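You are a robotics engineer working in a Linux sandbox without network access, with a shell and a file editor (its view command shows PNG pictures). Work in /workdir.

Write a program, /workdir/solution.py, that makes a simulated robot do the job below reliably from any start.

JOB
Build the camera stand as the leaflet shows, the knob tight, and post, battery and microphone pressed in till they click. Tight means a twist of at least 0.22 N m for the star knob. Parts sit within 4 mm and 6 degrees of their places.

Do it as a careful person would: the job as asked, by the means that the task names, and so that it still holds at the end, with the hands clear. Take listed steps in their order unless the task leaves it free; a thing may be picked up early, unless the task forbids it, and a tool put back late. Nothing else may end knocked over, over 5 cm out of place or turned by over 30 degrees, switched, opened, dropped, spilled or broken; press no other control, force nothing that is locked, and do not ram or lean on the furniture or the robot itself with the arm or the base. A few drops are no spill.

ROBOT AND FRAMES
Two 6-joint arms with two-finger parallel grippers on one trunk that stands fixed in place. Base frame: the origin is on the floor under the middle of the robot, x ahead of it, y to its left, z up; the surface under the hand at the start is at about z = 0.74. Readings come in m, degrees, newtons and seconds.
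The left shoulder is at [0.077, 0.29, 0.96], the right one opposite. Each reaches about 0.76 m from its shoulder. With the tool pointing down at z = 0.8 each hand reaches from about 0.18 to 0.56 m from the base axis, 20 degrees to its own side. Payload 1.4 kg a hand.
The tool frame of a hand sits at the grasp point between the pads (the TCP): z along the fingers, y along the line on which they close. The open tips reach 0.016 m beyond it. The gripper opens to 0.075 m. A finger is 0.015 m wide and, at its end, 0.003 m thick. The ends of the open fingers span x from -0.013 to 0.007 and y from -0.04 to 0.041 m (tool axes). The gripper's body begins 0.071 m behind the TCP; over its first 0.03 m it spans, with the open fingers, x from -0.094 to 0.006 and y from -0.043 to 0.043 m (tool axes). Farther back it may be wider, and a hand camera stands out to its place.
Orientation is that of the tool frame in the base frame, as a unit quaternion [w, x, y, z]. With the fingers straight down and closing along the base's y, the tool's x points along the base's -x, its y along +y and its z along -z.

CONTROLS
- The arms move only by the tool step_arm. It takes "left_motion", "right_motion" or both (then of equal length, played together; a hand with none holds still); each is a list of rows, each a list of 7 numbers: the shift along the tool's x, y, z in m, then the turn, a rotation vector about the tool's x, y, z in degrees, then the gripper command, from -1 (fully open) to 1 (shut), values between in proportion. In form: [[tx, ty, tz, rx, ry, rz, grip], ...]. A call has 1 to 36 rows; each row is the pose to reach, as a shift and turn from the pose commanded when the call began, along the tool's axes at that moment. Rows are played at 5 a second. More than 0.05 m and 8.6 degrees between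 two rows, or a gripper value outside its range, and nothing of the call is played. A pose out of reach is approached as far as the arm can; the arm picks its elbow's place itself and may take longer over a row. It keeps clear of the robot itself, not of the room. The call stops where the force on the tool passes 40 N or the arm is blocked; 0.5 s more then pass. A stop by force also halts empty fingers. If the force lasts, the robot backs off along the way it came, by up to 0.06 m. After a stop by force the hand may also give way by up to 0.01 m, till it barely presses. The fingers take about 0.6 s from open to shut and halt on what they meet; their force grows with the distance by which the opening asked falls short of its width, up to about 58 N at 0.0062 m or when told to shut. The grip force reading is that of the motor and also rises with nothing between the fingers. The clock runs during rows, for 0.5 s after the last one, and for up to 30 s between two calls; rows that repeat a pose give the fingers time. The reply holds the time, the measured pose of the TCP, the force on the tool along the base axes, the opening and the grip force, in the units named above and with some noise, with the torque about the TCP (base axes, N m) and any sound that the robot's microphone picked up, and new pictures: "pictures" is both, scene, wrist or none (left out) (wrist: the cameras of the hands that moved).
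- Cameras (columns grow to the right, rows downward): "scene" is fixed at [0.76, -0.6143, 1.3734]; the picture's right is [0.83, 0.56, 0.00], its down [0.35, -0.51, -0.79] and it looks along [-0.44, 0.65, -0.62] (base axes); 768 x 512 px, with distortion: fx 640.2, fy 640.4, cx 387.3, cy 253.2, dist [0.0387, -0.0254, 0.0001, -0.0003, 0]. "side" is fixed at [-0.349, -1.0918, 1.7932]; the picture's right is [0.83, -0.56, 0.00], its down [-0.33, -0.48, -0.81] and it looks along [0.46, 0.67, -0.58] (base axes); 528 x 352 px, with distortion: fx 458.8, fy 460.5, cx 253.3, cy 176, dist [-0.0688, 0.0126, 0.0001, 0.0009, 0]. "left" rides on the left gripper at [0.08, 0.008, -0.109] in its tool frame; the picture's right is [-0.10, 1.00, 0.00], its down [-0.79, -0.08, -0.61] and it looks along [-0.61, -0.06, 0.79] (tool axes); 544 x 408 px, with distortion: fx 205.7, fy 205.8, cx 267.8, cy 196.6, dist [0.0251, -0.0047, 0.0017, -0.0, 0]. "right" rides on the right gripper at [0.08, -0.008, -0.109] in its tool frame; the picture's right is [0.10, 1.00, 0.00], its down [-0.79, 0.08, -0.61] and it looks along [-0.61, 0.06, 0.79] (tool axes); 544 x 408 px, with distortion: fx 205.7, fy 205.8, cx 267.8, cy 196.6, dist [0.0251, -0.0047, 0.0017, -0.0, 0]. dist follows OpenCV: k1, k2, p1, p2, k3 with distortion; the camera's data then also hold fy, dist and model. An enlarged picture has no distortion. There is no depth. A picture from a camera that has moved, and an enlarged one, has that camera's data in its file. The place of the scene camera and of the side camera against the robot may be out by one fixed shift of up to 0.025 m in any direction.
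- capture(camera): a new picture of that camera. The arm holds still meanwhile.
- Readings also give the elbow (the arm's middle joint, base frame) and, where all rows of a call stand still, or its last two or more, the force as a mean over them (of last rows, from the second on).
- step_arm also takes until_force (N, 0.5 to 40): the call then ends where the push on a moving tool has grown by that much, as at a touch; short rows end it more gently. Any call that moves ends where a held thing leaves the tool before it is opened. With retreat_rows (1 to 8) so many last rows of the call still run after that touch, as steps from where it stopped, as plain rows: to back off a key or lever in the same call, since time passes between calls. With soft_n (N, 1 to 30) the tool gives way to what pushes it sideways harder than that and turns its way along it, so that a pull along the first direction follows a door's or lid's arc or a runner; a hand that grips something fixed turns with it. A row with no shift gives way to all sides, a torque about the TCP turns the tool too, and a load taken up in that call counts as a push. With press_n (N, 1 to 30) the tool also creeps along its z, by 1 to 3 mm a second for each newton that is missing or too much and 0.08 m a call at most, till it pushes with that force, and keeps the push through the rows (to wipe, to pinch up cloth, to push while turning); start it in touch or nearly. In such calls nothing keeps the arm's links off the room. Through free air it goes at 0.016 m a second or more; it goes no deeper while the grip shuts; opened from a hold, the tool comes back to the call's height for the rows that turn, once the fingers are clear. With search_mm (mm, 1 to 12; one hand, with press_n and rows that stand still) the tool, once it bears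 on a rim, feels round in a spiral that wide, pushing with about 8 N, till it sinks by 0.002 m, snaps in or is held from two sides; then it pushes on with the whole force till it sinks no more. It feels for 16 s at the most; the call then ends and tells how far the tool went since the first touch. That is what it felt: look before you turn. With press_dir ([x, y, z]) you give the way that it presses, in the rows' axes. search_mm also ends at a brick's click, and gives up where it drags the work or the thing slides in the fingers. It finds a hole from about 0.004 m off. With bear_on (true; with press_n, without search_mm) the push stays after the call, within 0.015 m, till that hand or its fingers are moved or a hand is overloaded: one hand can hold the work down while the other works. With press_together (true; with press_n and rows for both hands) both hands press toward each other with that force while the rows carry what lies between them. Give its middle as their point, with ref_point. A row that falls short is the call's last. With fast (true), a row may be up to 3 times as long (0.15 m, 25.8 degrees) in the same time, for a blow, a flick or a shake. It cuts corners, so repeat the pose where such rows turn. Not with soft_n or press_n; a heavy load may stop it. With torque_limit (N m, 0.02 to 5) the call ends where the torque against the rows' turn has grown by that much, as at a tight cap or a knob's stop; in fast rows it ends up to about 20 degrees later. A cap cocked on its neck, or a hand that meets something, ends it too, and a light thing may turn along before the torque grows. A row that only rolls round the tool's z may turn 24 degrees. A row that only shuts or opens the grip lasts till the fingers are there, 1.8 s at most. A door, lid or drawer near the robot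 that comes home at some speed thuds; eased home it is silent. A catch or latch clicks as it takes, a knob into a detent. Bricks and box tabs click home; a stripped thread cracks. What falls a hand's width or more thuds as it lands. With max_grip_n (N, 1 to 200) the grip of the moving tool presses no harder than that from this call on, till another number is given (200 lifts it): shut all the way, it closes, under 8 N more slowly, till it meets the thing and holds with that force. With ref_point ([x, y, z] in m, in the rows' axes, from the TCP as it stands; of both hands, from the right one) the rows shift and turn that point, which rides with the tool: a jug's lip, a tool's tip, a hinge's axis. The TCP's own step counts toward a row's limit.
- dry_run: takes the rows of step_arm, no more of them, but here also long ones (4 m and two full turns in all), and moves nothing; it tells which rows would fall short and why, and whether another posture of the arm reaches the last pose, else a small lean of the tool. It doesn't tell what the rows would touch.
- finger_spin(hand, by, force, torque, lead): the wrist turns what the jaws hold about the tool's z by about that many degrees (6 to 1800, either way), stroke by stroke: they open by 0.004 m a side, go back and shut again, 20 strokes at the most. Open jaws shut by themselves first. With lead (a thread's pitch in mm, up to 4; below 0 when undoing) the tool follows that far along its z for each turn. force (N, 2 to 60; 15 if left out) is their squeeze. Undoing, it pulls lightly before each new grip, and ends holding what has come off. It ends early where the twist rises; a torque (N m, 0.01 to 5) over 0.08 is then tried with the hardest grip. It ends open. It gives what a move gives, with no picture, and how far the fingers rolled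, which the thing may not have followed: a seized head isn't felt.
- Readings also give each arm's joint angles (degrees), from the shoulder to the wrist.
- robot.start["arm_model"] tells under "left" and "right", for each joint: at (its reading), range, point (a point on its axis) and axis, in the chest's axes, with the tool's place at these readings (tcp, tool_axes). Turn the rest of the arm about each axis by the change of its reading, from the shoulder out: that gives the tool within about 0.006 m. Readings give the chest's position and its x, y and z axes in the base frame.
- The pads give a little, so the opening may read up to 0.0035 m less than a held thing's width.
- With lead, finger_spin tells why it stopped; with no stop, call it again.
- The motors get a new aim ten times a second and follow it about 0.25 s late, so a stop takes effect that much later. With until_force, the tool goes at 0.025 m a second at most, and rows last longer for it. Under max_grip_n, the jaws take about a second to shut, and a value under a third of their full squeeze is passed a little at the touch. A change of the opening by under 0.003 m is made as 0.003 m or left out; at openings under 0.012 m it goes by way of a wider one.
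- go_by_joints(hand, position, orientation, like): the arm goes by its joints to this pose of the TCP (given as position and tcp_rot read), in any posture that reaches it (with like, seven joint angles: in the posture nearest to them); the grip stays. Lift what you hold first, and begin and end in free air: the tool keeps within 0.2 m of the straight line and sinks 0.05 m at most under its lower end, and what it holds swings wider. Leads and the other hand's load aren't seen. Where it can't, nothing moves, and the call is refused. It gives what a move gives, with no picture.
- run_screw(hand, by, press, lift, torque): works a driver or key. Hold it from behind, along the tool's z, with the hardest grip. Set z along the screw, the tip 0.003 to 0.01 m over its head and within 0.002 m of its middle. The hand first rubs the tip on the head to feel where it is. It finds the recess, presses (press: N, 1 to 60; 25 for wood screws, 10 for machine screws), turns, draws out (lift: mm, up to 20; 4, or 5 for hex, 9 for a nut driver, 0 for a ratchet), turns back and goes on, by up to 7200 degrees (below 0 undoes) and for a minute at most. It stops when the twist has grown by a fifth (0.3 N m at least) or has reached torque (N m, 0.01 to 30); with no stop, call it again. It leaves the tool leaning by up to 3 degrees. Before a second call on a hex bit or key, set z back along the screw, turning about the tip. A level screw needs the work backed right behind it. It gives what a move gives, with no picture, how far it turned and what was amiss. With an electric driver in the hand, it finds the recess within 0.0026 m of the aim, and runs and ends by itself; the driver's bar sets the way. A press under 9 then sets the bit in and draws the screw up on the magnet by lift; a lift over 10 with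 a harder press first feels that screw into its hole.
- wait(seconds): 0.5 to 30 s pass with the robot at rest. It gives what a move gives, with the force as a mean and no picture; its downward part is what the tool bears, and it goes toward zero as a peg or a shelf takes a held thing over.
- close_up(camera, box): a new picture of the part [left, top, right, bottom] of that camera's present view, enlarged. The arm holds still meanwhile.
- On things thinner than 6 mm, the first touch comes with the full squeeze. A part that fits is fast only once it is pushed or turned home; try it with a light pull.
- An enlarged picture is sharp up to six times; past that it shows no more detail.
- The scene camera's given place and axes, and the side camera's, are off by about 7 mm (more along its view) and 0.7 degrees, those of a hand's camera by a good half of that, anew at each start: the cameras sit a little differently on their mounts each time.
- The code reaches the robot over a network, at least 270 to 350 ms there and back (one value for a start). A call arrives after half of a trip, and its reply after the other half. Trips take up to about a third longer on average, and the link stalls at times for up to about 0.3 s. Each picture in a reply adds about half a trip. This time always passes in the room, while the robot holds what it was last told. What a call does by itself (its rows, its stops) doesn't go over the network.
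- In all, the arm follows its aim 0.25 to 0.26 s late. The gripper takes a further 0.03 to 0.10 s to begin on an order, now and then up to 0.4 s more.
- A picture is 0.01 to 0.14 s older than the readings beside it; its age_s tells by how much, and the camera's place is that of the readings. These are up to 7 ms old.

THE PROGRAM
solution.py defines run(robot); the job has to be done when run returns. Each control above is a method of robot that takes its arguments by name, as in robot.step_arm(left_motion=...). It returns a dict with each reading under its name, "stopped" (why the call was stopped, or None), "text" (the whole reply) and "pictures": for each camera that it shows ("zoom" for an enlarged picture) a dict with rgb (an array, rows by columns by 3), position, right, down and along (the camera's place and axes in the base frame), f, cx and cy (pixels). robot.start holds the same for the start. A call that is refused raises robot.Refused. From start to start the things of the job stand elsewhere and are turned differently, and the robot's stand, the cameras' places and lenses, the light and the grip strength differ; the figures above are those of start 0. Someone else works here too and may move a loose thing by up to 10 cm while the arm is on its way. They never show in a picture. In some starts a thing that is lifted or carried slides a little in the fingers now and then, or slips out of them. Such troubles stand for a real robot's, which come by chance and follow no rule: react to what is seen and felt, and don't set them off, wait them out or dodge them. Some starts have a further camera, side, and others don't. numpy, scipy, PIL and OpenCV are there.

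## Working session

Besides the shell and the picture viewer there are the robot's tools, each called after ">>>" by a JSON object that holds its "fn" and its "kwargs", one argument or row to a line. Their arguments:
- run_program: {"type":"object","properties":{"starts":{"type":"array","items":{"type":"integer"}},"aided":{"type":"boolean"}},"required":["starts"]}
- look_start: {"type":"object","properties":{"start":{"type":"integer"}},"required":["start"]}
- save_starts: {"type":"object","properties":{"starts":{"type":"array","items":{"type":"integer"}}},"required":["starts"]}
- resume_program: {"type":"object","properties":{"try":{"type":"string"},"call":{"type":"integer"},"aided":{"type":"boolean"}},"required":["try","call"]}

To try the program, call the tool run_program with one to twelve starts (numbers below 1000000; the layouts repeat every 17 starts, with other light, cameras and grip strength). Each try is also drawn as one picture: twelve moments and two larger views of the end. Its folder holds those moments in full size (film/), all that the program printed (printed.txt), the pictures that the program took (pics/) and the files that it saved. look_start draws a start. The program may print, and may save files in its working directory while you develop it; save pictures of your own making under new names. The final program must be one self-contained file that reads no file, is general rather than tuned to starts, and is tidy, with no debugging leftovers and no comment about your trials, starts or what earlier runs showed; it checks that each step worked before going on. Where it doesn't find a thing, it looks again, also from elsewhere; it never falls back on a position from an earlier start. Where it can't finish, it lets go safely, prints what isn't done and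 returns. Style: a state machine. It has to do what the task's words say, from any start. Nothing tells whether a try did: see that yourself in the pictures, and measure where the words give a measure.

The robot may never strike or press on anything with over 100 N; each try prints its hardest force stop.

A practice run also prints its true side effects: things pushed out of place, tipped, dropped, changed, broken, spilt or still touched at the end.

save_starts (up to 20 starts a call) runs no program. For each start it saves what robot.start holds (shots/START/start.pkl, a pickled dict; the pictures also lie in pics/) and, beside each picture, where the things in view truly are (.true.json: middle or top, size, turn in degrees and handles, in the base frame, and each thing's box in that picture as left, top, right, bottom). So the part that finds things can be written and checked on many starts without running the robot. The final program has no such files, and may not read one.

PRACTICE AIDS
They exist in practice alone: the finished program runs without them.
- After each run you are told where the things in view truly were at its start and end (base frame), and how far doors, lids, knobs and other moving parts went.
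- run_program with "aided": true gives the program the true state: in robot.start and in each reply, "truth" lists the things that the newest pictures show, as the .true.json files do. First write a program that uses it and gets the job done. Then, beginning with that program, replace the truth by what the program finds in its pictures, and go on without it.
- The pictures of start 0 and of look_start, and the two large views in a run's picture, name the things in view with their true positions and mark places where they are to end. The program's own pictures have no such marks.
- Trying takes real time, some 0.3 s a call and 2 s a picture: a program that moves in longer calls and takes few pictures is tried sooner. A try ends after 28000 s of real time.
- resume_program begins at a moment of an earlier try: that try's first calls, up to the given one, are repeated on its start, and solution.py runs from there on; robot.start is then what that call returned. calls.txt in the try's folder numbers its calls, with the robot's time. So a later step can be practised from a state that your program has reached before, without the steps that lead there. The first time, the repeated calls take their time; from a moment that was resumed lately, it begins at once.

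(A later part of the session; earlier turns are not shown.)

```bash
cd /workdir; ls; ls dev dev/src; wc -l dev/src/*.py; ls runs | tail -12
```

```text
__pycache__
dev
pics
runs
shots
solution.py
start0
tile.py
view
dev:
__pycache__
base.py
build.py
c1.py
cal.pkl
dims.py
ed.py
f1.py
f2.py
f3.py
f4.py
f5.py
fr.pkl
harness.py
k1.py
k2.py
k3.py
k4.py
k5.py
k6.py
kin.py
lg.sh
m1.py
mics.txt
o1.txt
o2.txt
ov
p1.py
p2.py
par.sh
pk.py
show.py
src
src_bak1
t1.py
t2.py
t3.py
t4.py
t5.py
t6.py
t7.py
v1.py
x1.py

dev/src:
_dev.py
a_math.py
b_shape.py
c_parts.py
d_view.py
e_belief.py
f_sight.py
g_plan.py
h_hands.py
i_arms.py
j_job.py
    66 dev/src/_dev.py
   176 dev/src/a_math.py
   142 dev/src/b_shape.py
   240 dev/src/c_parts.py
   349 dev/src/d_view.py
   151 dev/src/e_belief.py
   270 dev/src/f_sight.py
   526 dev/src/g_plan.py
   174 dev/src/h_hands.py
   140 dev/src/i_arms.py
   417 dev/src/j_job.py
  2651 total
011_start0
011_start1
011_start5
011_start6
012_start6
013_start6
014_start0
014_start1
014_start4
014_start5
014_start7
014_start8
```

```bash
cd /workdir; cat dev/src/j_job.py
```

```text
# ----------------------------------------------------------------- the job

MOST_SETBACKS = 5
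KNOB_TORQUE, KNOB_PITCH, THREAD = 0.58, 1.25 * MM, 2200 * DEG


class Builder:
    """The state machine: each state does one thing, checks that it worked, and returns the next state."""

    def __init__(self, robot):
        self.robot, self.belief = robot, Belief()
        self.hands = Hands(robot, self.belief)
        self.sight = Sight(robot, self.belief, self.hands.openings)
        self.planner = Planner(self.belief)
        self.arms = Arms(self.hands, self.planner)
        self.finder = Finder(self.sight, self.arms)
        self.mounted, self.foreseen, self.tight = [], set(), False
        self.name, self.plan, self.side, self.ahead = None, None, "left", ()
        self.stroke, self.screwed = None, 0.0
        self.setbacks = self.tries = self.strokes = 0

    def run(self, state=None):
        state = state or self.survey
        while state:
            trace_state(self, state)  #dev
            try:
                state = state()
            except (Mishap, self.robot.Refused) as trouble:
                trace("!! MISHAP", trouble)  #dev
                self.setbacks += 1
                state = self.recover if self.setbacks <= MOST_SETBACKS else self.give_up if state != self.give_up else None

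    # ---- what the states share

    def cameras(self):
        return self.side, "scene", other(self.side), "side"

    def seat(self, height=0.0):
        """The pose of the part in hand at this height over its seat."""
        part = PARTS[self.name]
        return self.belief.where(part.host) @ part.seat @ shift(z=height) @ self.plan.likeness

    def tool_for(self, T):
        """The tool's pose that puts the part in hand at T."""
        return T @ inv(self.belief.value[self.name])

    def misplacement(self):
        """How far the part is from its seat: a twist in the seat's axes."""
        likeness = inv(self.plan.likeness)
        return untwist(inv(self.seat() @ likeness) @ self.belief.where(self.name) @ likeness)

    def foot(self):
        """The point of the part that goes into its seat first."""
        return (self.belief.where(self.name) @ inv(self.plan.likeness))[:3, 3]

    def inspect(self, wide=False):
        """Looks at the part in hand and at what it goes on, from two sides at least, and gives its misplacement."""
        name, part = self.name, PARTS[self.name]
        hosts = [part.host] + [STEPS[STEPS.index(name) - 1]] * (name in ("spacer", "arm", "knob"))
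        mouth = (self.seat(part.tight) @ inv(self.plan.likeness))[:3, 3]
        points = self.sight.corners(name)
        points = np.vstack([mouth, points if wide else points[np.linalg.norm(points - mouth, axis=1) < 0.045]])
        held, below = [], []
        for camera in self.cameras():
            if camera in self.sight.frames and min(held.count(True), below.count(True)) < 2:
                seen = self.sight.look(camera, [name] + hosts, points, 0.035 if wide else 0.02)
                held.append(seen[name])
                below.append(any(seen[host] for host in hosts) or seen[part.host])
        if True not in below and False in below:
            self.find_stand()
        if wide and True not in held and not self.sight.confirm(name, self.cameras(), widen=2.5):
            raise Mishap(f"the {name} is not seen in the hand")
        miss = self.misplacement()
        trace("misplaced", miss[:3] * 1e3, miss[3:] / DEG, "sigma", np.sqrt(np.diag(self.belief.doubt(part.host, name)[1]))[:3] * 1e3, held, below)  #dev
        return miss

    def find_stand(self):
        if not self.sight.confirm("plate", self.cameras(), 2, widen=3.0):
            self.belief.forget("plate")
            raise Mishap("the plate is not where it was")

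    def let_go(self, parent):
        name, side, hands = self.name, self.side, self.hands
        hands.masses[side] = 0.0
        hands.push(side, np.zeros(3), rows=3, dwell=1)
        self.belief.attach(name, parent)
        self.belief.loosen(name, spread(0.7, 0.7, 0.7, 1.5, 1.5, 1.5))
        hands.set_opening(side, opening_for(self.plan.width, self.belief.where(side)))
        self.arms.back_off(side)

    # ---- choosing what to do

    def survey(self):
        self.finder.survey(self.robot.start["pictures"])
        for name in PARTS:
            if name not in self.belief:
                self.finder.search(name)
        trace_truth(self.belief)  #dev
        return self.next_step

    def next_step(self):
        if "plate" not in self.belief:
            self.name = "plate"
            return self.search
        if "knob" in self.mounted and not self.tight:
            return self.tighten
        if len(self.mounted) == len(STEPS):
            return self.finish
        self.name, self.ahead = STEPS[len(self.mounted)], ()
        return self.look_ahead if self.name in self.belief else self.search

    def search(self):
        if not self.finder.search(self.name):
            self.setbacks += 3
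            raise Mishap(f"the {self.name} is not found")
        return self.next_step

    def look_ahead(self):
        """Fetches a later part now if the stand will be in its way by then."""
        for k, name in enumerate(STEPS):
            if k > len(self.mounted) and name in self.belief and name not in self.foreseen:
                self.foreseen.add(name)
                if all(n in self.belief for n in STEPS[:k]) and self.planner.plan(name, seated=STEPS[:k]) is None:
                    self.name, self.ahead = name, STEPS[:k]
                    break
        return self.choose

    def choose(self):
        name = self.name
        self.plan = self.planner.plan(name, seated=self.ahead, early=bool(self.ahead))
        if self.plan is None and self.ahead:
            return self.next_step
        if self.plan is None:
            self.belief.forget(name)
            raise Mishap(f"no way to take the {name}")
        self.side = self.plan.side
        stations = self.planner.stations(name, self.plan, self.planner.room(self.side))
        self.arms.make_way(self.side, stations, [T[:3, 3] for T in stations[1::2]])
        return self.approach

    # ---- taking a part

    def find_again(self, enough):
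        """Makes sure that the part still lies where it did, and gives the tool's pose to take it."""
        name, belief = self.name, self.belief
        if not self.sight.confirm(name, self.cameras(), enough, border=0.03):
            root = belief.root(name)
            if root == "block" and not self.sight.confirm(root, self.cameras()):
                belief.forget(root)
            belief.forget(name)
            raise Mishap(f"the {name} is not where it was")
        return self.plan.pick(belief.where(name))

    def approach(self):
        name, plan, side, hands = self.name, self.plan, self.side, self.hands
        planned, opening = plan.pick(self.belief.where(name)), plan.opening(self.belief.where(name))
        room = self.planner.room(side)
        hands.set_opening(side, opening)
        self.arms.travel(side, room.joints(room.way_out(planned, opening)))
        self.sight.overview(side)
        pick = self.find_again(2)
        if (norm(pick[:3, 3] - planned[:3, 3]) > 0.025 or angle_of(inv(planned) @ pick) > 25 * DEG
                or np.isinf(self.planner.room(side).close_quarters(name, pick, plan.width, opening, LIFT, -1.5 * MM))):
            raise Mishap(f"the {name} cannot be taken as planned")
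        hands.line(side, pick @ shift(z=-26 * MM))
        pick = self.find_again(1)
        hands.line(side, pick, 0.15, dwell=3, learn=0.8)
        for again in (True, True, False):
            pick = self.find_again(1)
            miss = untwist(inv(pick) @ self.belief.where(side))
            trace("pick miss", miss[:3] * 1e3, miss[3:] / DEG)  #dev
            if norm(miss[:3]) < (1.8 if again else 3.5) * MM and norm(miss[3:]) < (2.5 if again else 5) * DEG:
                return self.grasp
            if again:
                hands.settle(side, pick, pick @ shift(z=-20 * MM), 0.15)
        self.planner.banned.append((name, side, pick))
        raise Mishap(f"the hand does not get to the {name}")

    def grasp(self):
        name, plan, side, belief, hands = self.name, self.plan, self.side, self.belief, self.hands
        pick, rise = plan.pick(belief.where(name)), self.planner.lift_for(name)
        miss = untwist(inv(belief.where(side)) @ pick)
        hands.set_opening(side, 0)
        trace("grasped", hands.openings[side], plan.width)  #dev
        if abs(hands.openings[side] - plan.width + MM) > 3.5 * MM:
            hands.set_opening(side, plan.opening(belief.where(name)))
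            self.planner.banned.append((name, side, pick))
            belief.loosen(name, self.sight.slack(name)[1])
            raise Mishap(f"the fingers did not close on the {name} as planned")
        held = twist(miss * [1, 0, 1, 0, 1, 0]) @ inv(plan.grasp)
        A = adjoint(inv(held))
        belief.put(name, side, held, A @ spread(1.5, 0.4, 1.5, 1, 2.5, 1.5) @ A.T * (1 + 8 * abs(plan.skew)))
        hands.masses[side], hands.widths[side] = PARTS[name].mass, hands.openings[side]
        hands.line(side, shift(z=rise) @ belief.where(side), 0.2)
        self.tries = 0
        return self.carry

    def carry(self):
        name, side, part = self.name, self.side, PARTS[self.name]
        if not self.sight.confirm(name, self.cameras(), 2):
            self.sight.confirm(name, self.cameras(), 2, widen=2.5)
        plan = self.planner.plan(name, self.plan.width, self.ahead, bool(self.ahead))
        if plan is None:
            raise Mishap(f"no way on with the {name}")
        self.plan = plan
        stations = self.planner.stations(name, plan, self.planner.room(side))
        self.arms.make_way(side, stations, [stations[-1][:3, 3]])
        self.arms.travel(side, self.hands.joints(side, stations[2]))
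        self.sight.overview(side)
        return self.align if plan.spot is None else self.set_down

    def set_down(self):
        name, side, belief = self.name, self.side, self.belief
        self.sight.confirm(name, self.cameras(), 2)
        self.hands.line(side, self.tool_for(shift(z=5 * MM) @ self.plan.spot), 0.1)
        self.hands.line(side, self.tool_for(shift(z=-2 * MM) @ self.plan.spot), 0.06, learn=0)
        self.let_go(None)
        T = self.sight.laid(PARTS[name], self.plan.spot, belief.where(name))
        belief.put(name, None, T, about(T, apply(T, PARTS[name].shape.centre), spread(3, 3, 0.5, 0.5, 0.5, 4)))
        if not self.sight.confirm(name, self.cameras(), 2):
            belief.forget(name)
        return self.next_step

    # ---- mounting it

    def align(self):
        """Brings the part right over its seat."""
        part = PARTS[self.name]
        self.inspect(True)
        slid = untwist(self.belief.value[self.name] @ self.plan.grasp)
        if norm(slid[:3]) > 4 * MM or norm(slid[3:]) > 5 * DEG:
            return self.carry
        for _ in range(3):
            over, above = (self.tool_for(self.seat(part.clear + height)) for height in (4 * MM, 13 * MM))
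            self.hands.settle(self.side, over, above)
            miss = self.inspect()
            if norm(miss[:2]) < 2.5 * MM and norm(miss[3:]) < 2 * DEG:
                break
        return self.insert

    def insert(self):
        """Lowers the part into its fit and on to its seat; where it catches, it is lifted for another try."""
        side, part, hands = self.side, PARTS[self.name], self.hands
        lead = hands.aims[side] - self.belief.joints[side]
        aside = shift(*(MM * (self.tries > 1) * rz(2.4 * self.tries)[:, 0]))
        self.tries += 1
        hands.sounds = ""
        hands.sink(side, self.tool_for(aside @ self.seat(part.tight - 7 * MM)), lead)
        trace("sunk", self.misplacement()[:3] * 1e3, hands.forces[side])  #dev
        for radii in ((1.5, 4), (4, 7.5)):
            if self.misplacement()[2] > part.tight - 3 * MM:
                hands.wiggle(side, self.foot(), *np.array(radii) * MM)
                trace("wiggled", self.misplacement()[:3] * 1e3, hands.forces[side])  #dev
        if self.misplacement()[2] > part.tight - 5 * MM and self.inspect()[2] > part.tight - 2.2 * MM:
            hands.line(side, shift(z=part.clear - part.tight + HOVER) @ self.belief.where(side), 0.15, learn=0)
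            if self.tries % 4 == 0:
                raise Mishap(f"the {self.name} does not go in")
            return self.align
        if part.tight > 14 * MM:
            hands.sink(side, self.tool_for(self.seat(-2 * MM)), lead, 4 * MM)
            trace("home", self.misplacement()[:3] * 1e3, hands.forces[side])  #dev
            if self.misplacement()[2] > (6 if part.clicks else 3) * MM:
                hands.wiggle(side, self.foot(), 1.5 * MM, 4 * MM)
        return self.press if part.clicks else self.release

    def press(self):
        """Presses harder and harder till the part clicks."""
        side, hands = self.side, self.hands
        for force in (7, 12, 16, 20, 24, 28, 31):
            if not hands.heard("snap", "click"):
                hands.push(side, -force * Z, self.foot(), rows=4)
                trace("push", force, self.misplacement()[:3] * 1e3, self.misplacement()[3:] / DEG, hands.forces[side])  #dev
        hands.push(side, -2 * Z, self.foot())
        if not hands.heard("snap", "click"):
            raise Mishap(f"the {self.name} did not click")
        return self.release

    def release(self):
        name, part, belief = self.name, PARTS[self.name], self.belief
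        belief.relabel(name, inv(self.plan.likeness))
        self.let_go(part.host)
        for camera in (self.side, "scene"):
            self.sight.look(camera, [name, part.host])
        miss = untwist(inv(part.seat) @ belief.value[name])
        trace("seated", name, miss[:3] * 1e3, miss[3:] / DEG)  #dev
        trace_truth(belief)  #dev
        belief.observe(part.host, name, part.seat, part.play)
        self.mounted.append(name)
        self.setbacks = 0
        return self.next_step

    # ---- tightening the knob

    def tighten(self):
        """Brings a hand to the knob, for strokes as long as it can make."""
        self.name = "knob"
        self.side, self.stroke = self.planner.stroke()
        trace("stroke", self.side, len(self.stroke), np.degrees(np.arccos(-self.stroke[0][2, 2])))  #dev
        side, centre = self.side, self.belief.where("knob")[:3, 3]
        self.arms.make_way(side, [self.round_knob(angle) for angle in np.linspace(0, self.sweep(), 5)], [centre])
        self.hands.set_opening(side, KNOB_OPENING)
        room = self.planner.room(side)
        self.arms.travel(side, room.joints(room.way_out(self.round_knob(0), KNOB_OPENING)))
        self.sight.overview(side)
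        self.find_knob()
        self.hands.line(side, self.round_knob(0))
        self.strokes = 0
        return self.turn

    def sweep(self):
        return (len(self.stroke) - 1) * 10 * DEG

    def round_knob(self, angle):
        """The tool's pose at this angle of a stroke."""
        return pose(rz(-angle), self.belief.where("knob")[:3, 3]) @ self.stroke[0]

    def sweep_to(self, start, end, pace, **options):
        angles = np.linspace(start, end, int(abs(end - start) / (10 * DEG)) + 2)[1:]
        self.hands.move(self.side, [self.hands.joints(self.side, self.round_knob(a)) for a in angles], pace, **options)

    def find_knob(self):
        if not self.sight.confirm("knob", self.cameras(), 2):
            self.find_stand()

    def turn(self):
        """One stroke. Near the end of the thread, or once the knob resists, it goes in steps and reads the twist."""
        belief, hands, side = self.belief, self.hands, self.side
        if self.strokes % 4 == 0:
            self.find_knob()
        miss = untwist(inv(self.round_knob(0)) @ belief.where(side))
        trace("knob", self.strokes, untwist(inv(PARTS["knob"].seat) @ belief.value["knob"])[:3] * 1e3, "plate", belief.where("plate")[:2, 3] * 1e3, round(yaw_of(belief.where("plate")) / DEG, 1), "off", miss[:3] * 1e3)  #dev
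        if norm(miss[:3]) > 2.5 * MM:
            hands.settle(side, self.round_knob(0), self.round_knob(15 * DEG), 0.5)
        hands.set_opening(side, 0)
        if abs(hands.openings[side] - 38 * MM) > 3 * MM:
            hands.set_opening(side, KNOB_OPENING)
            raise Mishap("the fingers did not close on the knob")
        angle, twist_felt, stopped = 0.0, 0.0, False
        while angle < self.sweep() - 4 * DEG and twist_felt < KNOB_TORQUE:
            wary = stopped or twist_felt > 0.25
            step = 7 * DEG if wary else max(THREAD - self.screwed - angle, 18 * DEG)
            try:
                self.sweep_to(angle, min(angle + step, self.sweep()), 0.5 if wary else 0.9, learn=0, force=-4 * Z,
                              **({"torque_limit": 0.5} if step > 30 * DEG else {}))
                stopped, twist_felt = False, hands.torques[side][2]
            except Mishap:
                if step <= 30 * DEG:
                    raise
                stopped = True
            angle += -rotvec(belief.where(side) @ inv(self.round_knob(angle)))[2]
            trace("turned", round(angle / DEG), round((self.screwed + angle) / DEG), hands.torques[side], hands.forces[side])  #dev
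        if twist_felt > 0.25:
            hands.push(side, np.zeros(3), rows=2, dwell=0)
        hands.set_opening(side, KNOB_OPENING)
        self.screwed, self.strokes = self.screwed + angle, self.strokes + 1
        belief.value["knob"] = belief.value["knob"] @ pose(rz(-angle), -KNOB_PITCH * angle / (2 * np.pi) * Z)
        belief.loosen("knob", spread(0.05, 0.05, 0.3, 0.1, 0.1, 3))
        if twist_felt >= KNOB_TORQUE:
            return self.check_knob
        if self.screwed > 1.6 * THREAD:
            self.screwed = THREAD
            raise Mishap("the knob does not come tight")
        self.sweep_to(angle, 0, 1.0, learn=0.5)
        return self.turn

    def check_knob(self):
        """The knob has to be down on the arm; lamp and arm stand straight under it."""
        belief = self.belief
        self.arms.back_off(self.side)
        for name in ("lamp", "spacer", "arm"):
            belief.put(name, "post", PARTS[name].seat, spread(0.3, 0.3, 0.3, 0.5, 0.5, 1))
        for camera in (self.side, "scene"):
            self.sight.look(camera, ["arm", "knob", "lamp"], border=0.03)
        height = belief.between("arm", "knob")[0][2, 3] - 20 * MM
        trace("knob height", height * 1e3)  #dev
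        if height > 3.5 * MM:
            raise Mishap("the knob resists but is not down")
        self.tight = True
        return self.next_step

    # ---- setbacks and the end

    def recover(self):
        """Gets the hand clear after a mishap, and finds out whether it still holds its part."""
        side, hands, belief = self.side, self.hands, self.belief
        hands.pause()
        name = self.arms.held(side)
        if name and hands.has_lost(side):
            belief.forget(name)
            hands.set_opening(side, hands.widths[side] + 5 * MM)
            self.arms.back_off(side)
            self.finder.search(name, True)
            return self.next_step
        if name:
            rise = PARTS[name].clear + HOVER - self.misplacement()[2] if self.plan.spot is None and norm(self.misplacement()[:2]) < 0.01 else 5 * MM
            hands.line(side, shift(z=max(rise, 0)) @ belief.where(side), 0.15)
            if "plate" not in belief:
                self.finder.search("plate")
            return self.carry
        self.arms.back_off(side)
        return self.next_step

    def give_up(self):
        print("Not done:", ", ".join(STEPS[len(self.mounted):]))
        return None

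    def finish(self):
        for side in SIDE:
            self.arms.perch(side)
        trace("DONE")  #dev
        return None


def run(robot):
    Builder(robot).run()
```

```bash
cd /workdir; cat dev/src/_dev.py dev/src/h_hands.py dev/src/i_arms.py; cat dev/lg.sh dev/build.py
```

```text
import os
TRACE={'file':None,'n':0,'pics':False,'t':0}
def trace(*a):
    import numpy as np
    np.set_printoptions(precision=2,suppress=True,linewidth=200)
    if TRACE['file']: print('%.0f'%TRACE['t'],*a,file=TRACE['file'],flush=True)
def trace_fit(sight,view,name,match,fit,expected,good,slack):
    if not TRACE['file']: return
    if not hasattr(view,'id'): TRACE['n']+=1;view.id=TRACE['n'];view.im=np.ascontiguousarray((255*(view.rgb/255.)**0.7).astype(np.uint8));view.k=0
    if fit is None: trace('  fit',view.id,view.camera,name,'none');return
    c=PARTS[name].shape.middle;E=sight.belief.where(view.frame)[:3,:3]
    d=E@(apply(fit.pose,c)-apply(expected,c));r=E@rotvec(fit.pose@inv(expected))
    trace('  fit',view.id,view.camera,name,'OK ' if good else 'BAD','s%.2f n%d seen%.2f sur%.1f tint%.2f c%.2f'%(fit.score,fit.count,fit.share_seen,fit.surprise,match.tint_share(fit.pose),match.shows_accent(fit.pose,*PARTS[name].accent) if PARTS[name].accent else 0),(d*1e3).round(1),(r/DEG).round(1),'' if slack is None else 'slack' if not isinstance(slack,str) else slack)
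    if TRACE['pics']:
        for p in match.samples(fit.pose,400)[1]: cv2.circle(view.im,tuple(np.round(p*16).astype(int)),12,(0,255,0) if good else (255,0,0),-1,cv2.LINE_AA,4)
        view.k+=1;cv2.putText(view.im,f'{view.id} {view.camera} {name} {fit.score:.2f}',(4,14*view.k),0,.45,(255,255,0),1,cv2.LINE_AA)
        os.makedirs('ov',exist_ok=True);cv2.imwrite(f'ov/{view.id:03d}.jpg',view.im[:,:,::-1])
MOVES=[]
def trace_move(hands,side,before,n,reply):
    q=hands.belief.joints[side];aim=hands.aims[side]
    MOVES.append((TRACE['t'],side,before,q,aim,n,hands.masses[side],hands.leans[side].copy(),TRACE.get('state'),hands.felt_aim(side),reply['stopped']))
    extra=[l for l in reply['text'].split('\n') if not l.startswith(('left_','right_','chest','time_s','stops so far','hardest')) and 'joints allow' not in l and l.strip()]
    if TRACE.get('moves') or extra: trace('    mv',side[0],n,(hands.belief.where(side)[:3,3]*1e3).round(1),'lead',np.degrees(aim-q),'felt',np.degrees(hands.felt_aim(side)-aim).round(1),'F',hands.forces[side].round(1),'w%.1f'%(hands.openings[side]*1e3),*extra)
TRUE={'plate':('stand plate',(0,0,20)),'post':('square post',(0,0,90)),'block':('post block',(0,0,17)),'spacer':('square spacer',(0,0,14)),'lamp':('ring lamp',(70,0,10)),'arm':('camera arm',(64,0,10)),'camera':('video camera',(0,0,40)),'battery':('camera battery',(0,0,10.3)),'knob':('star knob',(0,0,13)),'microphone':('microphone',(0,0,49))}
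def trace_truth(belief):
    trace('belief',*[f'{n} {(apply(belief.where(n),np.array(TRUE[n][1])*MM)*1e3).round().tolist()} {yaw_of(belief.where(n))/DEG:.0f}' if n in belief else n+' MISSING' for n in PARTS])
import pickle
class Counter:
    def __init__(s,robot): s.r=robot;s.n=0;s.start=robot.start;s.Refused=robot.Refused
    def __getattr__(s,k):
        f=getattr(s.r,k)
        def g(**kw):
            s.n+=1;return f(**kw)
        return g
class Pk(pickle.Pickler):
    def persistent_id(s,o):
        if isinstance(o,type) and o.__module__==Counter.__module__: return o.__name__
        if isinstance(o,Counter): return 'ROBOT'
class Un(pickle.Unpickler):
    def persistent_load(s,k): return TRACE['robot'] if k=='ROBOT' else globals()[k]
def trace_state(b,state):
    TRACE['state']=state.__name__;trace('==',state.__name__,b.name,'call',b.robot.n)
    if state.__name__ in ('choose','align','tighten','press','turn','recover','search','carry','finish'):
        g,l=b.planner.grasps,b.sight.lenses;b.planner.grasps={}
        import copy
        b.sight.lenses={}
        for k,v in l.items():
            v=b.sight.lenses[k]=copy.copy(v);v.rgb=v.images=v.colours=None
        os.makedirs('st',exist_ok=True)
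        with open(f'st/{b.robot.n}.pkl','wb') as f: Pk(f).dump((b,state.__name__,TRACE['n'],b.robot.n))
        b.planner.grasps,b.sight.lenses=g,l
def dev_run(robot,pics=True,moves=False,resume=None,state=None):
    import time,traceback,resource
    TRACE.update(file=open('log.txt','w'),pics=pics,moves=moves,robot=Counter(robot));t=time.time()
    try:
        if resume:
            b,name,TRACE['n'],TRACE['robot'].n=Un(open(resume,'rb')).load();b.run(getattr(b,state or name))
        else: real_run(TRACE['robot'])
    except Exception: trace(traceback.format_exc());print('EXCEPTION',traceback.format_exc()[-300:])
    trace('cpu %.0f real %.0f rss %.0f'%(time.process_time(),time.time()-t,resource.getrusage(0).ru_maxrss/1e3));pickle.dump(MOVES,open('moves.pkl','wb'))
def why_ends(rm,op,load=None):
    if not TRACE['file']: return
    TRACE['why']=1;o=[f'k={rm.last_route[1]}']
    for T,a,t in rm.last_route[0]:
        rm.gaps(rm.joints(T),op,load);k=sorted(rm.why,key=rm.why.get)[:2];o.append(f'{(T[:3,3]*1e3).round()} '+' '.join(f'{x} {rm.why[x]*1e3:.0f}' for x in k))
    TRACE['why']=0;return ' '.join(o)


# ------------------------------------------------------------------- hands

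STIFFNESS = np.array([80.0, 80.0, 80.0, 10.0, 10.0, 10.0])
FRICTION = np.radians([0.2, 0.55, 0.3, 0.4, 0.35, 0.35])
RELUCTANCE = np.array([0.65, 1.8, 1.0, 0.35, 0.5, 0.8])
ROW_SHIFT, ROW_TURN = 0.044, 7.5 * DEG


class Mishap(Exception):
    """A move that did not go as planned."""


def read_joints(reply, side):
    """The joint readings, made finer by the reading of the tool's position."""
    q = np.radians(np.delete(reply[side + "_joint angles"], 2))
    J = jacobian(side, q)[:3]
    miss = reply[side + "_position"] - tool_pose(side, q)[:3, 3]
    return q + J.T @ np.linalg.solve(J @ J.T + 0.02 * np.eye(3), miss)


class Hands:
    """Moves the soft arms. An arm's aim leads its joints by friction, by its load and by the push that is wanted."""

    def __init__(self, robot, belief):
        self.robot, self.belief, self.sounds = robot, belief, ""
        self.openings, self.forces, self.torques, self.aims, self.leans = {}, {}, {}, {}, {}
        self.since_stop = dict.fromkeys(SIDE, np.inf)
        self.grips, self.masses, self.widths = (dict.fromkeys(SIDE, value) for value in (-1.0, 0.0, 0.0))
        for side in SIDE:
            self.aims[side], self.leans[side] = read_joints(robot.start, side), np.zeros(6)
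            belief.add_arm(side, self.aims[side])
        self.note(robot.start)

    def note(self, reply):
        TRACE["t"] = reply["time_s"]  #dev
        TRACE["truth"] = reply.get("truth")  #dev
        TRACE["reply"] = reply  #dev
        self.sounds += "".join(line for line in reply["text"].splitlines() if line.startswith("heard"))
        for side in SIDE:
            self.belief.note_joints(side, read_joints(reply, side))
            self.openings[side] = reply[side + "_grip_width"]
            self.forces[side] = np.array(reply.get(side + "_mean force", reply[side + "_ft_force"]))
            self.torques[side] = np.array(reply[side + "_ft_torque"])

    def felt_aim(self, side):
        """The aim as the motors' torques show it. A stop resets the aim to a pose that the readings do not tell."""
        q = self.belief.joints[side]
        return q - jacobian(side, q).T @ np.r_[self.forces[side], self.torques[side]] / STIFFNESS

    def play(self, side, postures, **options):
        """Aims at these postures, one a row."""
        postures = list(postures)
        while postures:
            back, rows = inv(tool_pose(side, self.aims[side])), []
            for q in postures[:36]:
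                step = untwist(back @ tool_pose(side, q))
                if norm(step[3:]) > 150 * DEG:
                    break
                rows.append([*step[:3].tolist(), *np.degrees(step[3:]).tolist(), self.grips[side]])
            before = self.belief.joints[side]
            reply = self.robot.step_arm(**{side + "_motion": rows}, pictures="none", **options)
            self.note(reply)
            self.aims[side], postures = postures[len(rows) - 1], postures[len(rows):]
            trace_move(self, side, before, len(rows), reply)  #dev
            if reply["stopped"] or "out of reach" in reply["text"]:
                self.aims[side], self.since_stop[side] = self.felt_aim(side), 1
                raise Mishap(reply["stopped"] or "out of reach")
            if not postures and self.since_stop[side] < 8 and norm(self.forces[side]) < 8:
                self.since_stop[side] += 1
                self.aims[side] = self.aims[side] + (self.felt_aim(side) - self.aims[side]) / self.since_stop[side]
            if self.has_lost(side):
                raise Mishap("the part slipped out")

    def pause(self, seconds=0.6):
        self.note(self.robot.wait(seconds=seconds))

    def has_lost(self, side):
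        return self.openings[side] < self.widths[side] / 2

    def heard(self, *sounds):
        return any(sound in self.sounds for sound in sounds)

    def push_lead(self, side, q, force, point=None, torque=np.zeros(3)):
        """How far the aim has to lead the joints to push with this force at a point, and to turn with a torque."""
        lever = np.zeros(3) if point is None else point - self.belief.where(side)[:3, 3]
        return jacobian(side, q).T @ np.r_[force, torque + np.cross(lever, force)] / STIFFNESS

    def steady_lead(self, side, q):
        return self.leans[side] + self.push_lead(side, q, 9.81 * self.masses[side] * Z)

    def move(self, side, path, pace=1.0, dwell=2, learn=0.35, force=np.zeros(3), **options):
        """Takes the joints through these postures, easing in and out; pace is a share of the full speed.

        A share of what the joints fall short by at the end is learnt for the next moves.
        """
        start = self.belief.joints[side]
        fine = [start]
        for q in path:
            count = int(route_length(side, fine[-1], q) / 0.012) + 1
            fine += list(fine[-1] + (q - fine[-1]) * np.arange(1, count + 1)[:, None] / count)
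        fine = np.array(fine)
        tools = [tool_pose(side, q) for q in fine]
        way = np.cumsum([0] + [max(norm(B[:3, 3] - A[:3, 3]) / ROW_SHIFT, angle_of(inv(A) @ B) / ROW_TURN, 1e-6)
                               for A, B in zip(tools, tools[1:])]) / pace
        count = int(np.ceil(way[-1])) + 2
        speeds = np.minimum(np.minimum(np.arange(count) + 1, count - np.arange(count)) / 3, 1)
        marks = np.cumsum(speeds) / speeds.sum() * way[-1]
        postures = np.array([np.interp(marks, way, joint) for joint in fine.T]).T
        drags, dragged = [], np.zeros(6)
        for change in np.diff(np.vstack([start, postures]), axis=0):
            dragged = np.clip(dragged + RELUCTANCE * change, -FRICTION, FRICTION)
            drags.append(dragged)
        aims = [q + d + self.steady_lead(side, q) + self.push_lead(side, q, force) for q, d in zip(postures, drags)]
        self.play(side, self.bridge(side, aims[0]) + aims + aims[-1:] * dwell, **options)
        self.leans[side] += learn * np.clip(postures[-1] - self.belief.joints[side], -DEG, DEG)

    def bridge(self, side, q, pace=0.9):
        """Rows that lead from the present aim to just before this one."""
        aim = self.aims[side]
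        D = inv(tool_pose(side, aim)) @ tool_pose(side, q)
        count = int(max(norm(D[:3, 3]) / ROW_SHIFT, angle_of(D) / ROW_TURN) / pace) + 1
        return [aim + (q - aim) * k / count for k in range(1, count)]

    def joints(self, side, T):
        """The readings at which the tool truly has this pose."""
        q = joints_for(side, inv(self.belief.mounting(side)) @ T)
        if joint_room(q) > 0:
            q = q - self.belief.joint_error(side, q)
        if joint_room(q) <= 0:
            raise Mishap("out of reach")
        return q

    def line(self, side, T, pace=0.25, **options):
        """Takes the tool straight to this pose."""
        here = self.belief.where(side)
        count = int(norm(T[:3, 3] - here[:3, 3]) / 0.01 + angle_of(inv(here) @ T) / (5 * DEG)) + 1
        self.move(side, [self.joints(side, blend(here, T, k / count)) for k in range(1, count + 1)], pace, **options)

    def settle(self, side, T, run_up, pace=0.06):
        """Comes to a pose from a run-up, so that friction acts the same way each time and can be learnt."""
        self.line(side, run_up, 0.3, dwell=1, learn=0)
        self.line(side, T, pace, dwell=3, learn=0.8)

    def sink(self, side, T, lead, step=2 * MM):
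        """Goes straight down to a pose, the aim leading the joints by a fixed amount."""
        height = self.belief.where(side)[2, 3] - T[2, 3]
        heights = np.linspace(height, 0, int(abs(height) / step) + 2)[1:]
        aims = [self.joints(side, shift(z=z) @ T) + lead for z in heights]
        self.play(side, self.bridge(side, aims[0]) + aims + aims[-1:] * 3)

    def wiggle(self, side, point, least, most):
        """Draws a point of the held part round in a level spiral, chiefly with the soft wrist, keeping up the push."""
        aim, J = self.aims[side], jacobian(side, self.belief.joints[side])
        J = J[:3] + np.cross(J[3:].T, point - self.belief.where(side)[:3, 3]).T
        easiest = (J / STIFFNESS).T @ np.linalg.inv(J / STIFFNESS @ J.T)
        radii = np.r_[least / 2, np.linspace(least, most, 25), most / 2, most / 3, most / 4, 0, 0, 0]
        self.play(side, [aim + easiest @ (radius * rz(k * np.pi / 4)[:, 0]) for k, radius in enumerate(radii)])

    def push(self, side, force, point=None, torque=np.zeros(3), rows=5, dwell=2):
        """Leans on what the hand touches, the push rising evenly over some rows."""
        q = self.belief.joints[side]
        aim = q + self.steady_lead(side, q) + self.push_lead(side, q, force, point, torque)
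        steps = self.bridge(side, aim, 0.5)
        if len(steps) < rows:
            steps = [self.aims[side] + (aim - self.aims[side]) * k / rows for k in range(1, rows)]
        self.play(side, steps + [aim] * (dwell + 1))

    def set_opening(self, side, opening):
        """Opens or shuts the fingers on the spot; an opening of 0 grips."""
        self.grips[side] = float(np.clip(1 - 2 * opening / FULL_OPENING, -1, 1))
        self.masses[side] = self.widths[side] = 0.0
        self.play(side, [self.aims[side]] * 2)


# ---------------------------------------------------- travelling and searching

class Arms:
    """Takes the arms from place to place, round the things that the belief knows of."""

    def __init__(self, hands, planner):
        self.hands, self.planner, self.belief = hands, planner, hands.belief

    def held(self, side):
        return next((name for name in PARTS if name in self.belief and self.belief.parent[name] == side), None)

    def travel(self, side, goal, make_room=True):
        """Goes to a posture by a roomy way if there is one, else slowly by a tight one."""
        name, start = self.held(side), self.belief.joints[side]
        load = name and apply(self.belief.value[name], PARTS[name].skin)
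        for ease, effort, pace in ((1.0, 60, 0.6 if name else 0.9), (TIGHT, 120, 0.3), (TIGHT, 500, 0.3)):
            room = self.planner.room(side)
            path = room.route(start, goal, self.hands.openings[side], load, ease, effort)
            trace("route", side, ease, effort, path and len(path), why_ends(room, self.hands.openings[side], load) if path is None else "")  #dev
            if path:
                return self.hands.move(side, path, pace)
            if effort == 120 and make_room:
                self.perch(other(side), -1)
        raise Mishap("no free way")

    def perch(self, side, which=0):
        if norm(PERCHES[side][which] - self.belief.joints[side]) > 4 * DEG:
            self.travel(side, PERCHES[side][which], False)

    def make_way(self, side, tools, watched):
        """Perches the other arm clear of these tool poses, and of the scene camera's view of some points."""
        belief, mate = self.belief, other(side)
        postures = [q for q in self.planner.room(side).joints(np.array(tools)) if joint_room(q) > 0]
        postures += [(a + b) / 2 for a, b in zip(postures, postures[1:])] + [belief.joints[side]]
        working = np.vstack([arm_balls(belief, side, q)[::2] for q in postures])
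        eye = belief.where("scene")[:3, 3]
        rays = [np.c_[p + np.linspace(0.05, 0.8, 25)[:, None] * (eye - p), np.full(25, 0.02)] for p in watched]

        def drawback(k):
            balls = arm_balls(belief, mate, PERCHES[mate][k])
            return (0.1 * k + 0.15 * (norm(PERCHES[mate][k] - belief.joints[mate]) > 4 * DEG)
                    + 60 * max(0, 0.07 - gap_between(balls, working)) + sum(gap_between(balls, ray) < 0 for ray in rays))

        which = min(range(len(PERCHES[mate])), key=drawback)
        if norm(PERCHES[mate][which] - belief.joints[mate]) > 4 * DEG:
            self.travel(mate, PERCHES[mate][which])

    def back_off(self, side):
        """Draws an empty hand back along its fingers."""
        here = self.belief.where(side)
        self.hands.line(side, self.planner.room(side).way_out(here, self.hands.openings[side]), 0.4, dwell=0, learn=0)


class Finder:
    """Seeks parts whose place is not known, with all cameras and from more and more places."""

    LOOKOUTS = [np.array([x, y, TABLE]) for x, y in ((0.45, 0), (0.3, 0.2), (0.3, -0.2), (0.55, 0.22), (0.55, -0.22))]

    def __init__(self, sight, arms):
        self.sight, self.arms, self.belief, self.planner = sight, arms, sight.belief, arms.planner

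    def views(self):
        return {camera: self.sight.overview(camera) for camera in self.sight.frames}

    def gather(self, views, names, near=None, within=1.0, fallen=False):
        """Seeks these parts in the pictures, as they are laid out or (fallen) in any pose."""
        sight = self.sight
        for name, camera in product(names, ("scene", "left", "right", "side")):
            if camera not in views or name in self.belief:
                continue
            if name == "post" and "block" in self.belief and self.find_post(camera):
                continue
            rests = PARTS[name].rests if fallen else PARTS[name].rests[:name != "post"]
            if rests and sight.seek(views[camera], name, rests, near, within, 5 if fallen else 0.3):
                self.planner.ground.note_parts([sight.corners(name)])
                for view in views.values() if name in ("plate", "block") else ():
                    sight.follow(view, name)

    def find_post(self, camera):
        """Seeks the post in its block, whose two ends look much alike."""
        belief, sight = self.belief, self.sight
        for _ in range(2):
            belief.put("post", "block", POST_IN_BLOCK, spread(1.5, 1.5, 1, 1.5, 1.5, 4))
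            if sight.look(camera, ["post"], widen=0)["post"]:
                return True
            belief.forget("post")
            belief.relabel("block", pose(rz(np.pi)))
        return False

    def note_ground(self, views):
        for view in views.values():
            flat = Overhead(view, self.belief.where(view.frame), self.sight.blockers(view.frame))
            self.planner.ground.bare |= flat.layer(0, TABLE_TINT)[0, flat.RIM:-flat.RIM, flat.RIM:-flat.RIM] > 0.6

    def survey(self, pictures):
        """Finds the kit, first from where the hands begin and then from their perches."""
        views = {camera: self.sight.develop(camera, picture, True) for camera, picture in pictures.items()}
        for side in SIDE:
            self.sight.calibrate(views[side])
        self.gather(views, list(PARTS))
        self.note_ground(views)
        for side in SIDE:
            self.arms.hands.move(side, PERCHES[side][:1], 0.8)
        views = self.views()
        for side in SIDE:
            self.sight.calibrate(views[side])
        self.gather(views, list(PARTS))
        self.note_ground(views)

    def lookouts(self, targets):
        """Takes a free hand to where it sees each target in turn, and gives its picture."""
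        for turned, target in product((0.0, 0.9, -0.9), targets):
            for side in sorted(SIDE, key=lambda s: norm(shoulder(s) - target)):
                room = self.planner.room(side)
                q = next(room.viewpoints(target, self.arms.hands.openings[side], turned), None)
                if q is not None and not self.arms.held(side):
                    self.arms.travel(side, q)
                    yield {side: self.sight.overview(side)}
                    break

    def search(self, name, fallen=False):
        """Seeks a part round its last known place, and then everywhere."""
        belief, wanted = self.belief, ["block"] * (name == "post") + [name]
        last = apply(belief.where(name), PARTS[name].shape.centre) * [1, 1, 0] + TABLE * Z if name in belief.value else None

        def found_in(views):
            for reach, any_pose in [(0.16, fallen)] * (last is not None) + [(None, False), (None, True)]:
                if name not in belief:
                    self.gather(views, wanted, reach and last, reach, any_pose)
            return name in belief

        if last is not None and found_in({camera: self.sight.overview(camera) for camera in ("scene",)}):
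            return True
        for side in SIDE:
            if not self.arms.held(side):
                self.arms.perch(side)
        return found_in(self.views()) or any(
            found_in(views) for views in self.lookouts([last] * (last is not None) + self.LOOKOUTS))
#!/bin/bash
# lg.sh RUN from to [extra-exclude] : condensed log between sim times
awk -v a=$2 -v b=$3 '$1>=a && $1<=b' /workdir/runs/$1/log.txt | grep -v "${4:-^[0-9]*   fit\| mv .*w[0-9.]*$}" | grep -v 'guesses\|^[0-9]* mark\| belief \|route .* 1.0 60 [0-9]\|  carry True' | cut -c1-${W:-170}
"""build.py dev [pics moves resume state] [+exp.py] | final : writes /workdir/solution.py"""
import glob,sys,re
extra=[a[1:] for a in sys.argv if a.startswith('+')];sys.argv=[a for a in sys.argv if not a.startswith('+')]
files=sorted(glob.glob('/workdir/dev/src/[a-z]*.py'))+extra;text=''.join(open(f).read() for f in files)
if sys.argv[1]=='dev':
    args=sys.argv[2:4]
    if len(sys.argv)>4: args+=[repr('/workdir/runs/%s/st/%s.pkl'%tuple(sys.argv[4].split(':')))]+[repr(a) for a in sys.argv[5:]]
    text=open('/workdir/dev/src/_dev.py').read()+text.replace('def run(robot):','def real_run(robot):')+'\ndef run(robot): dev_run(robot,%s)\n'%(','.join(args) or 'True')
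    text="import os\nfor k in ('OMP_NUM_THREADS','OPENBLAS_NUM_THREADS'): os.environ[k]='1'\n"+text
else:
    text=''.join(l for l in text.splitlines(True) if not l.rstrip().endswith('#dev'))
compile(text,'solution.py','exec');open('/workdir/solution.py','w').write(text);print(len(text.splitlines()),'lines')
```

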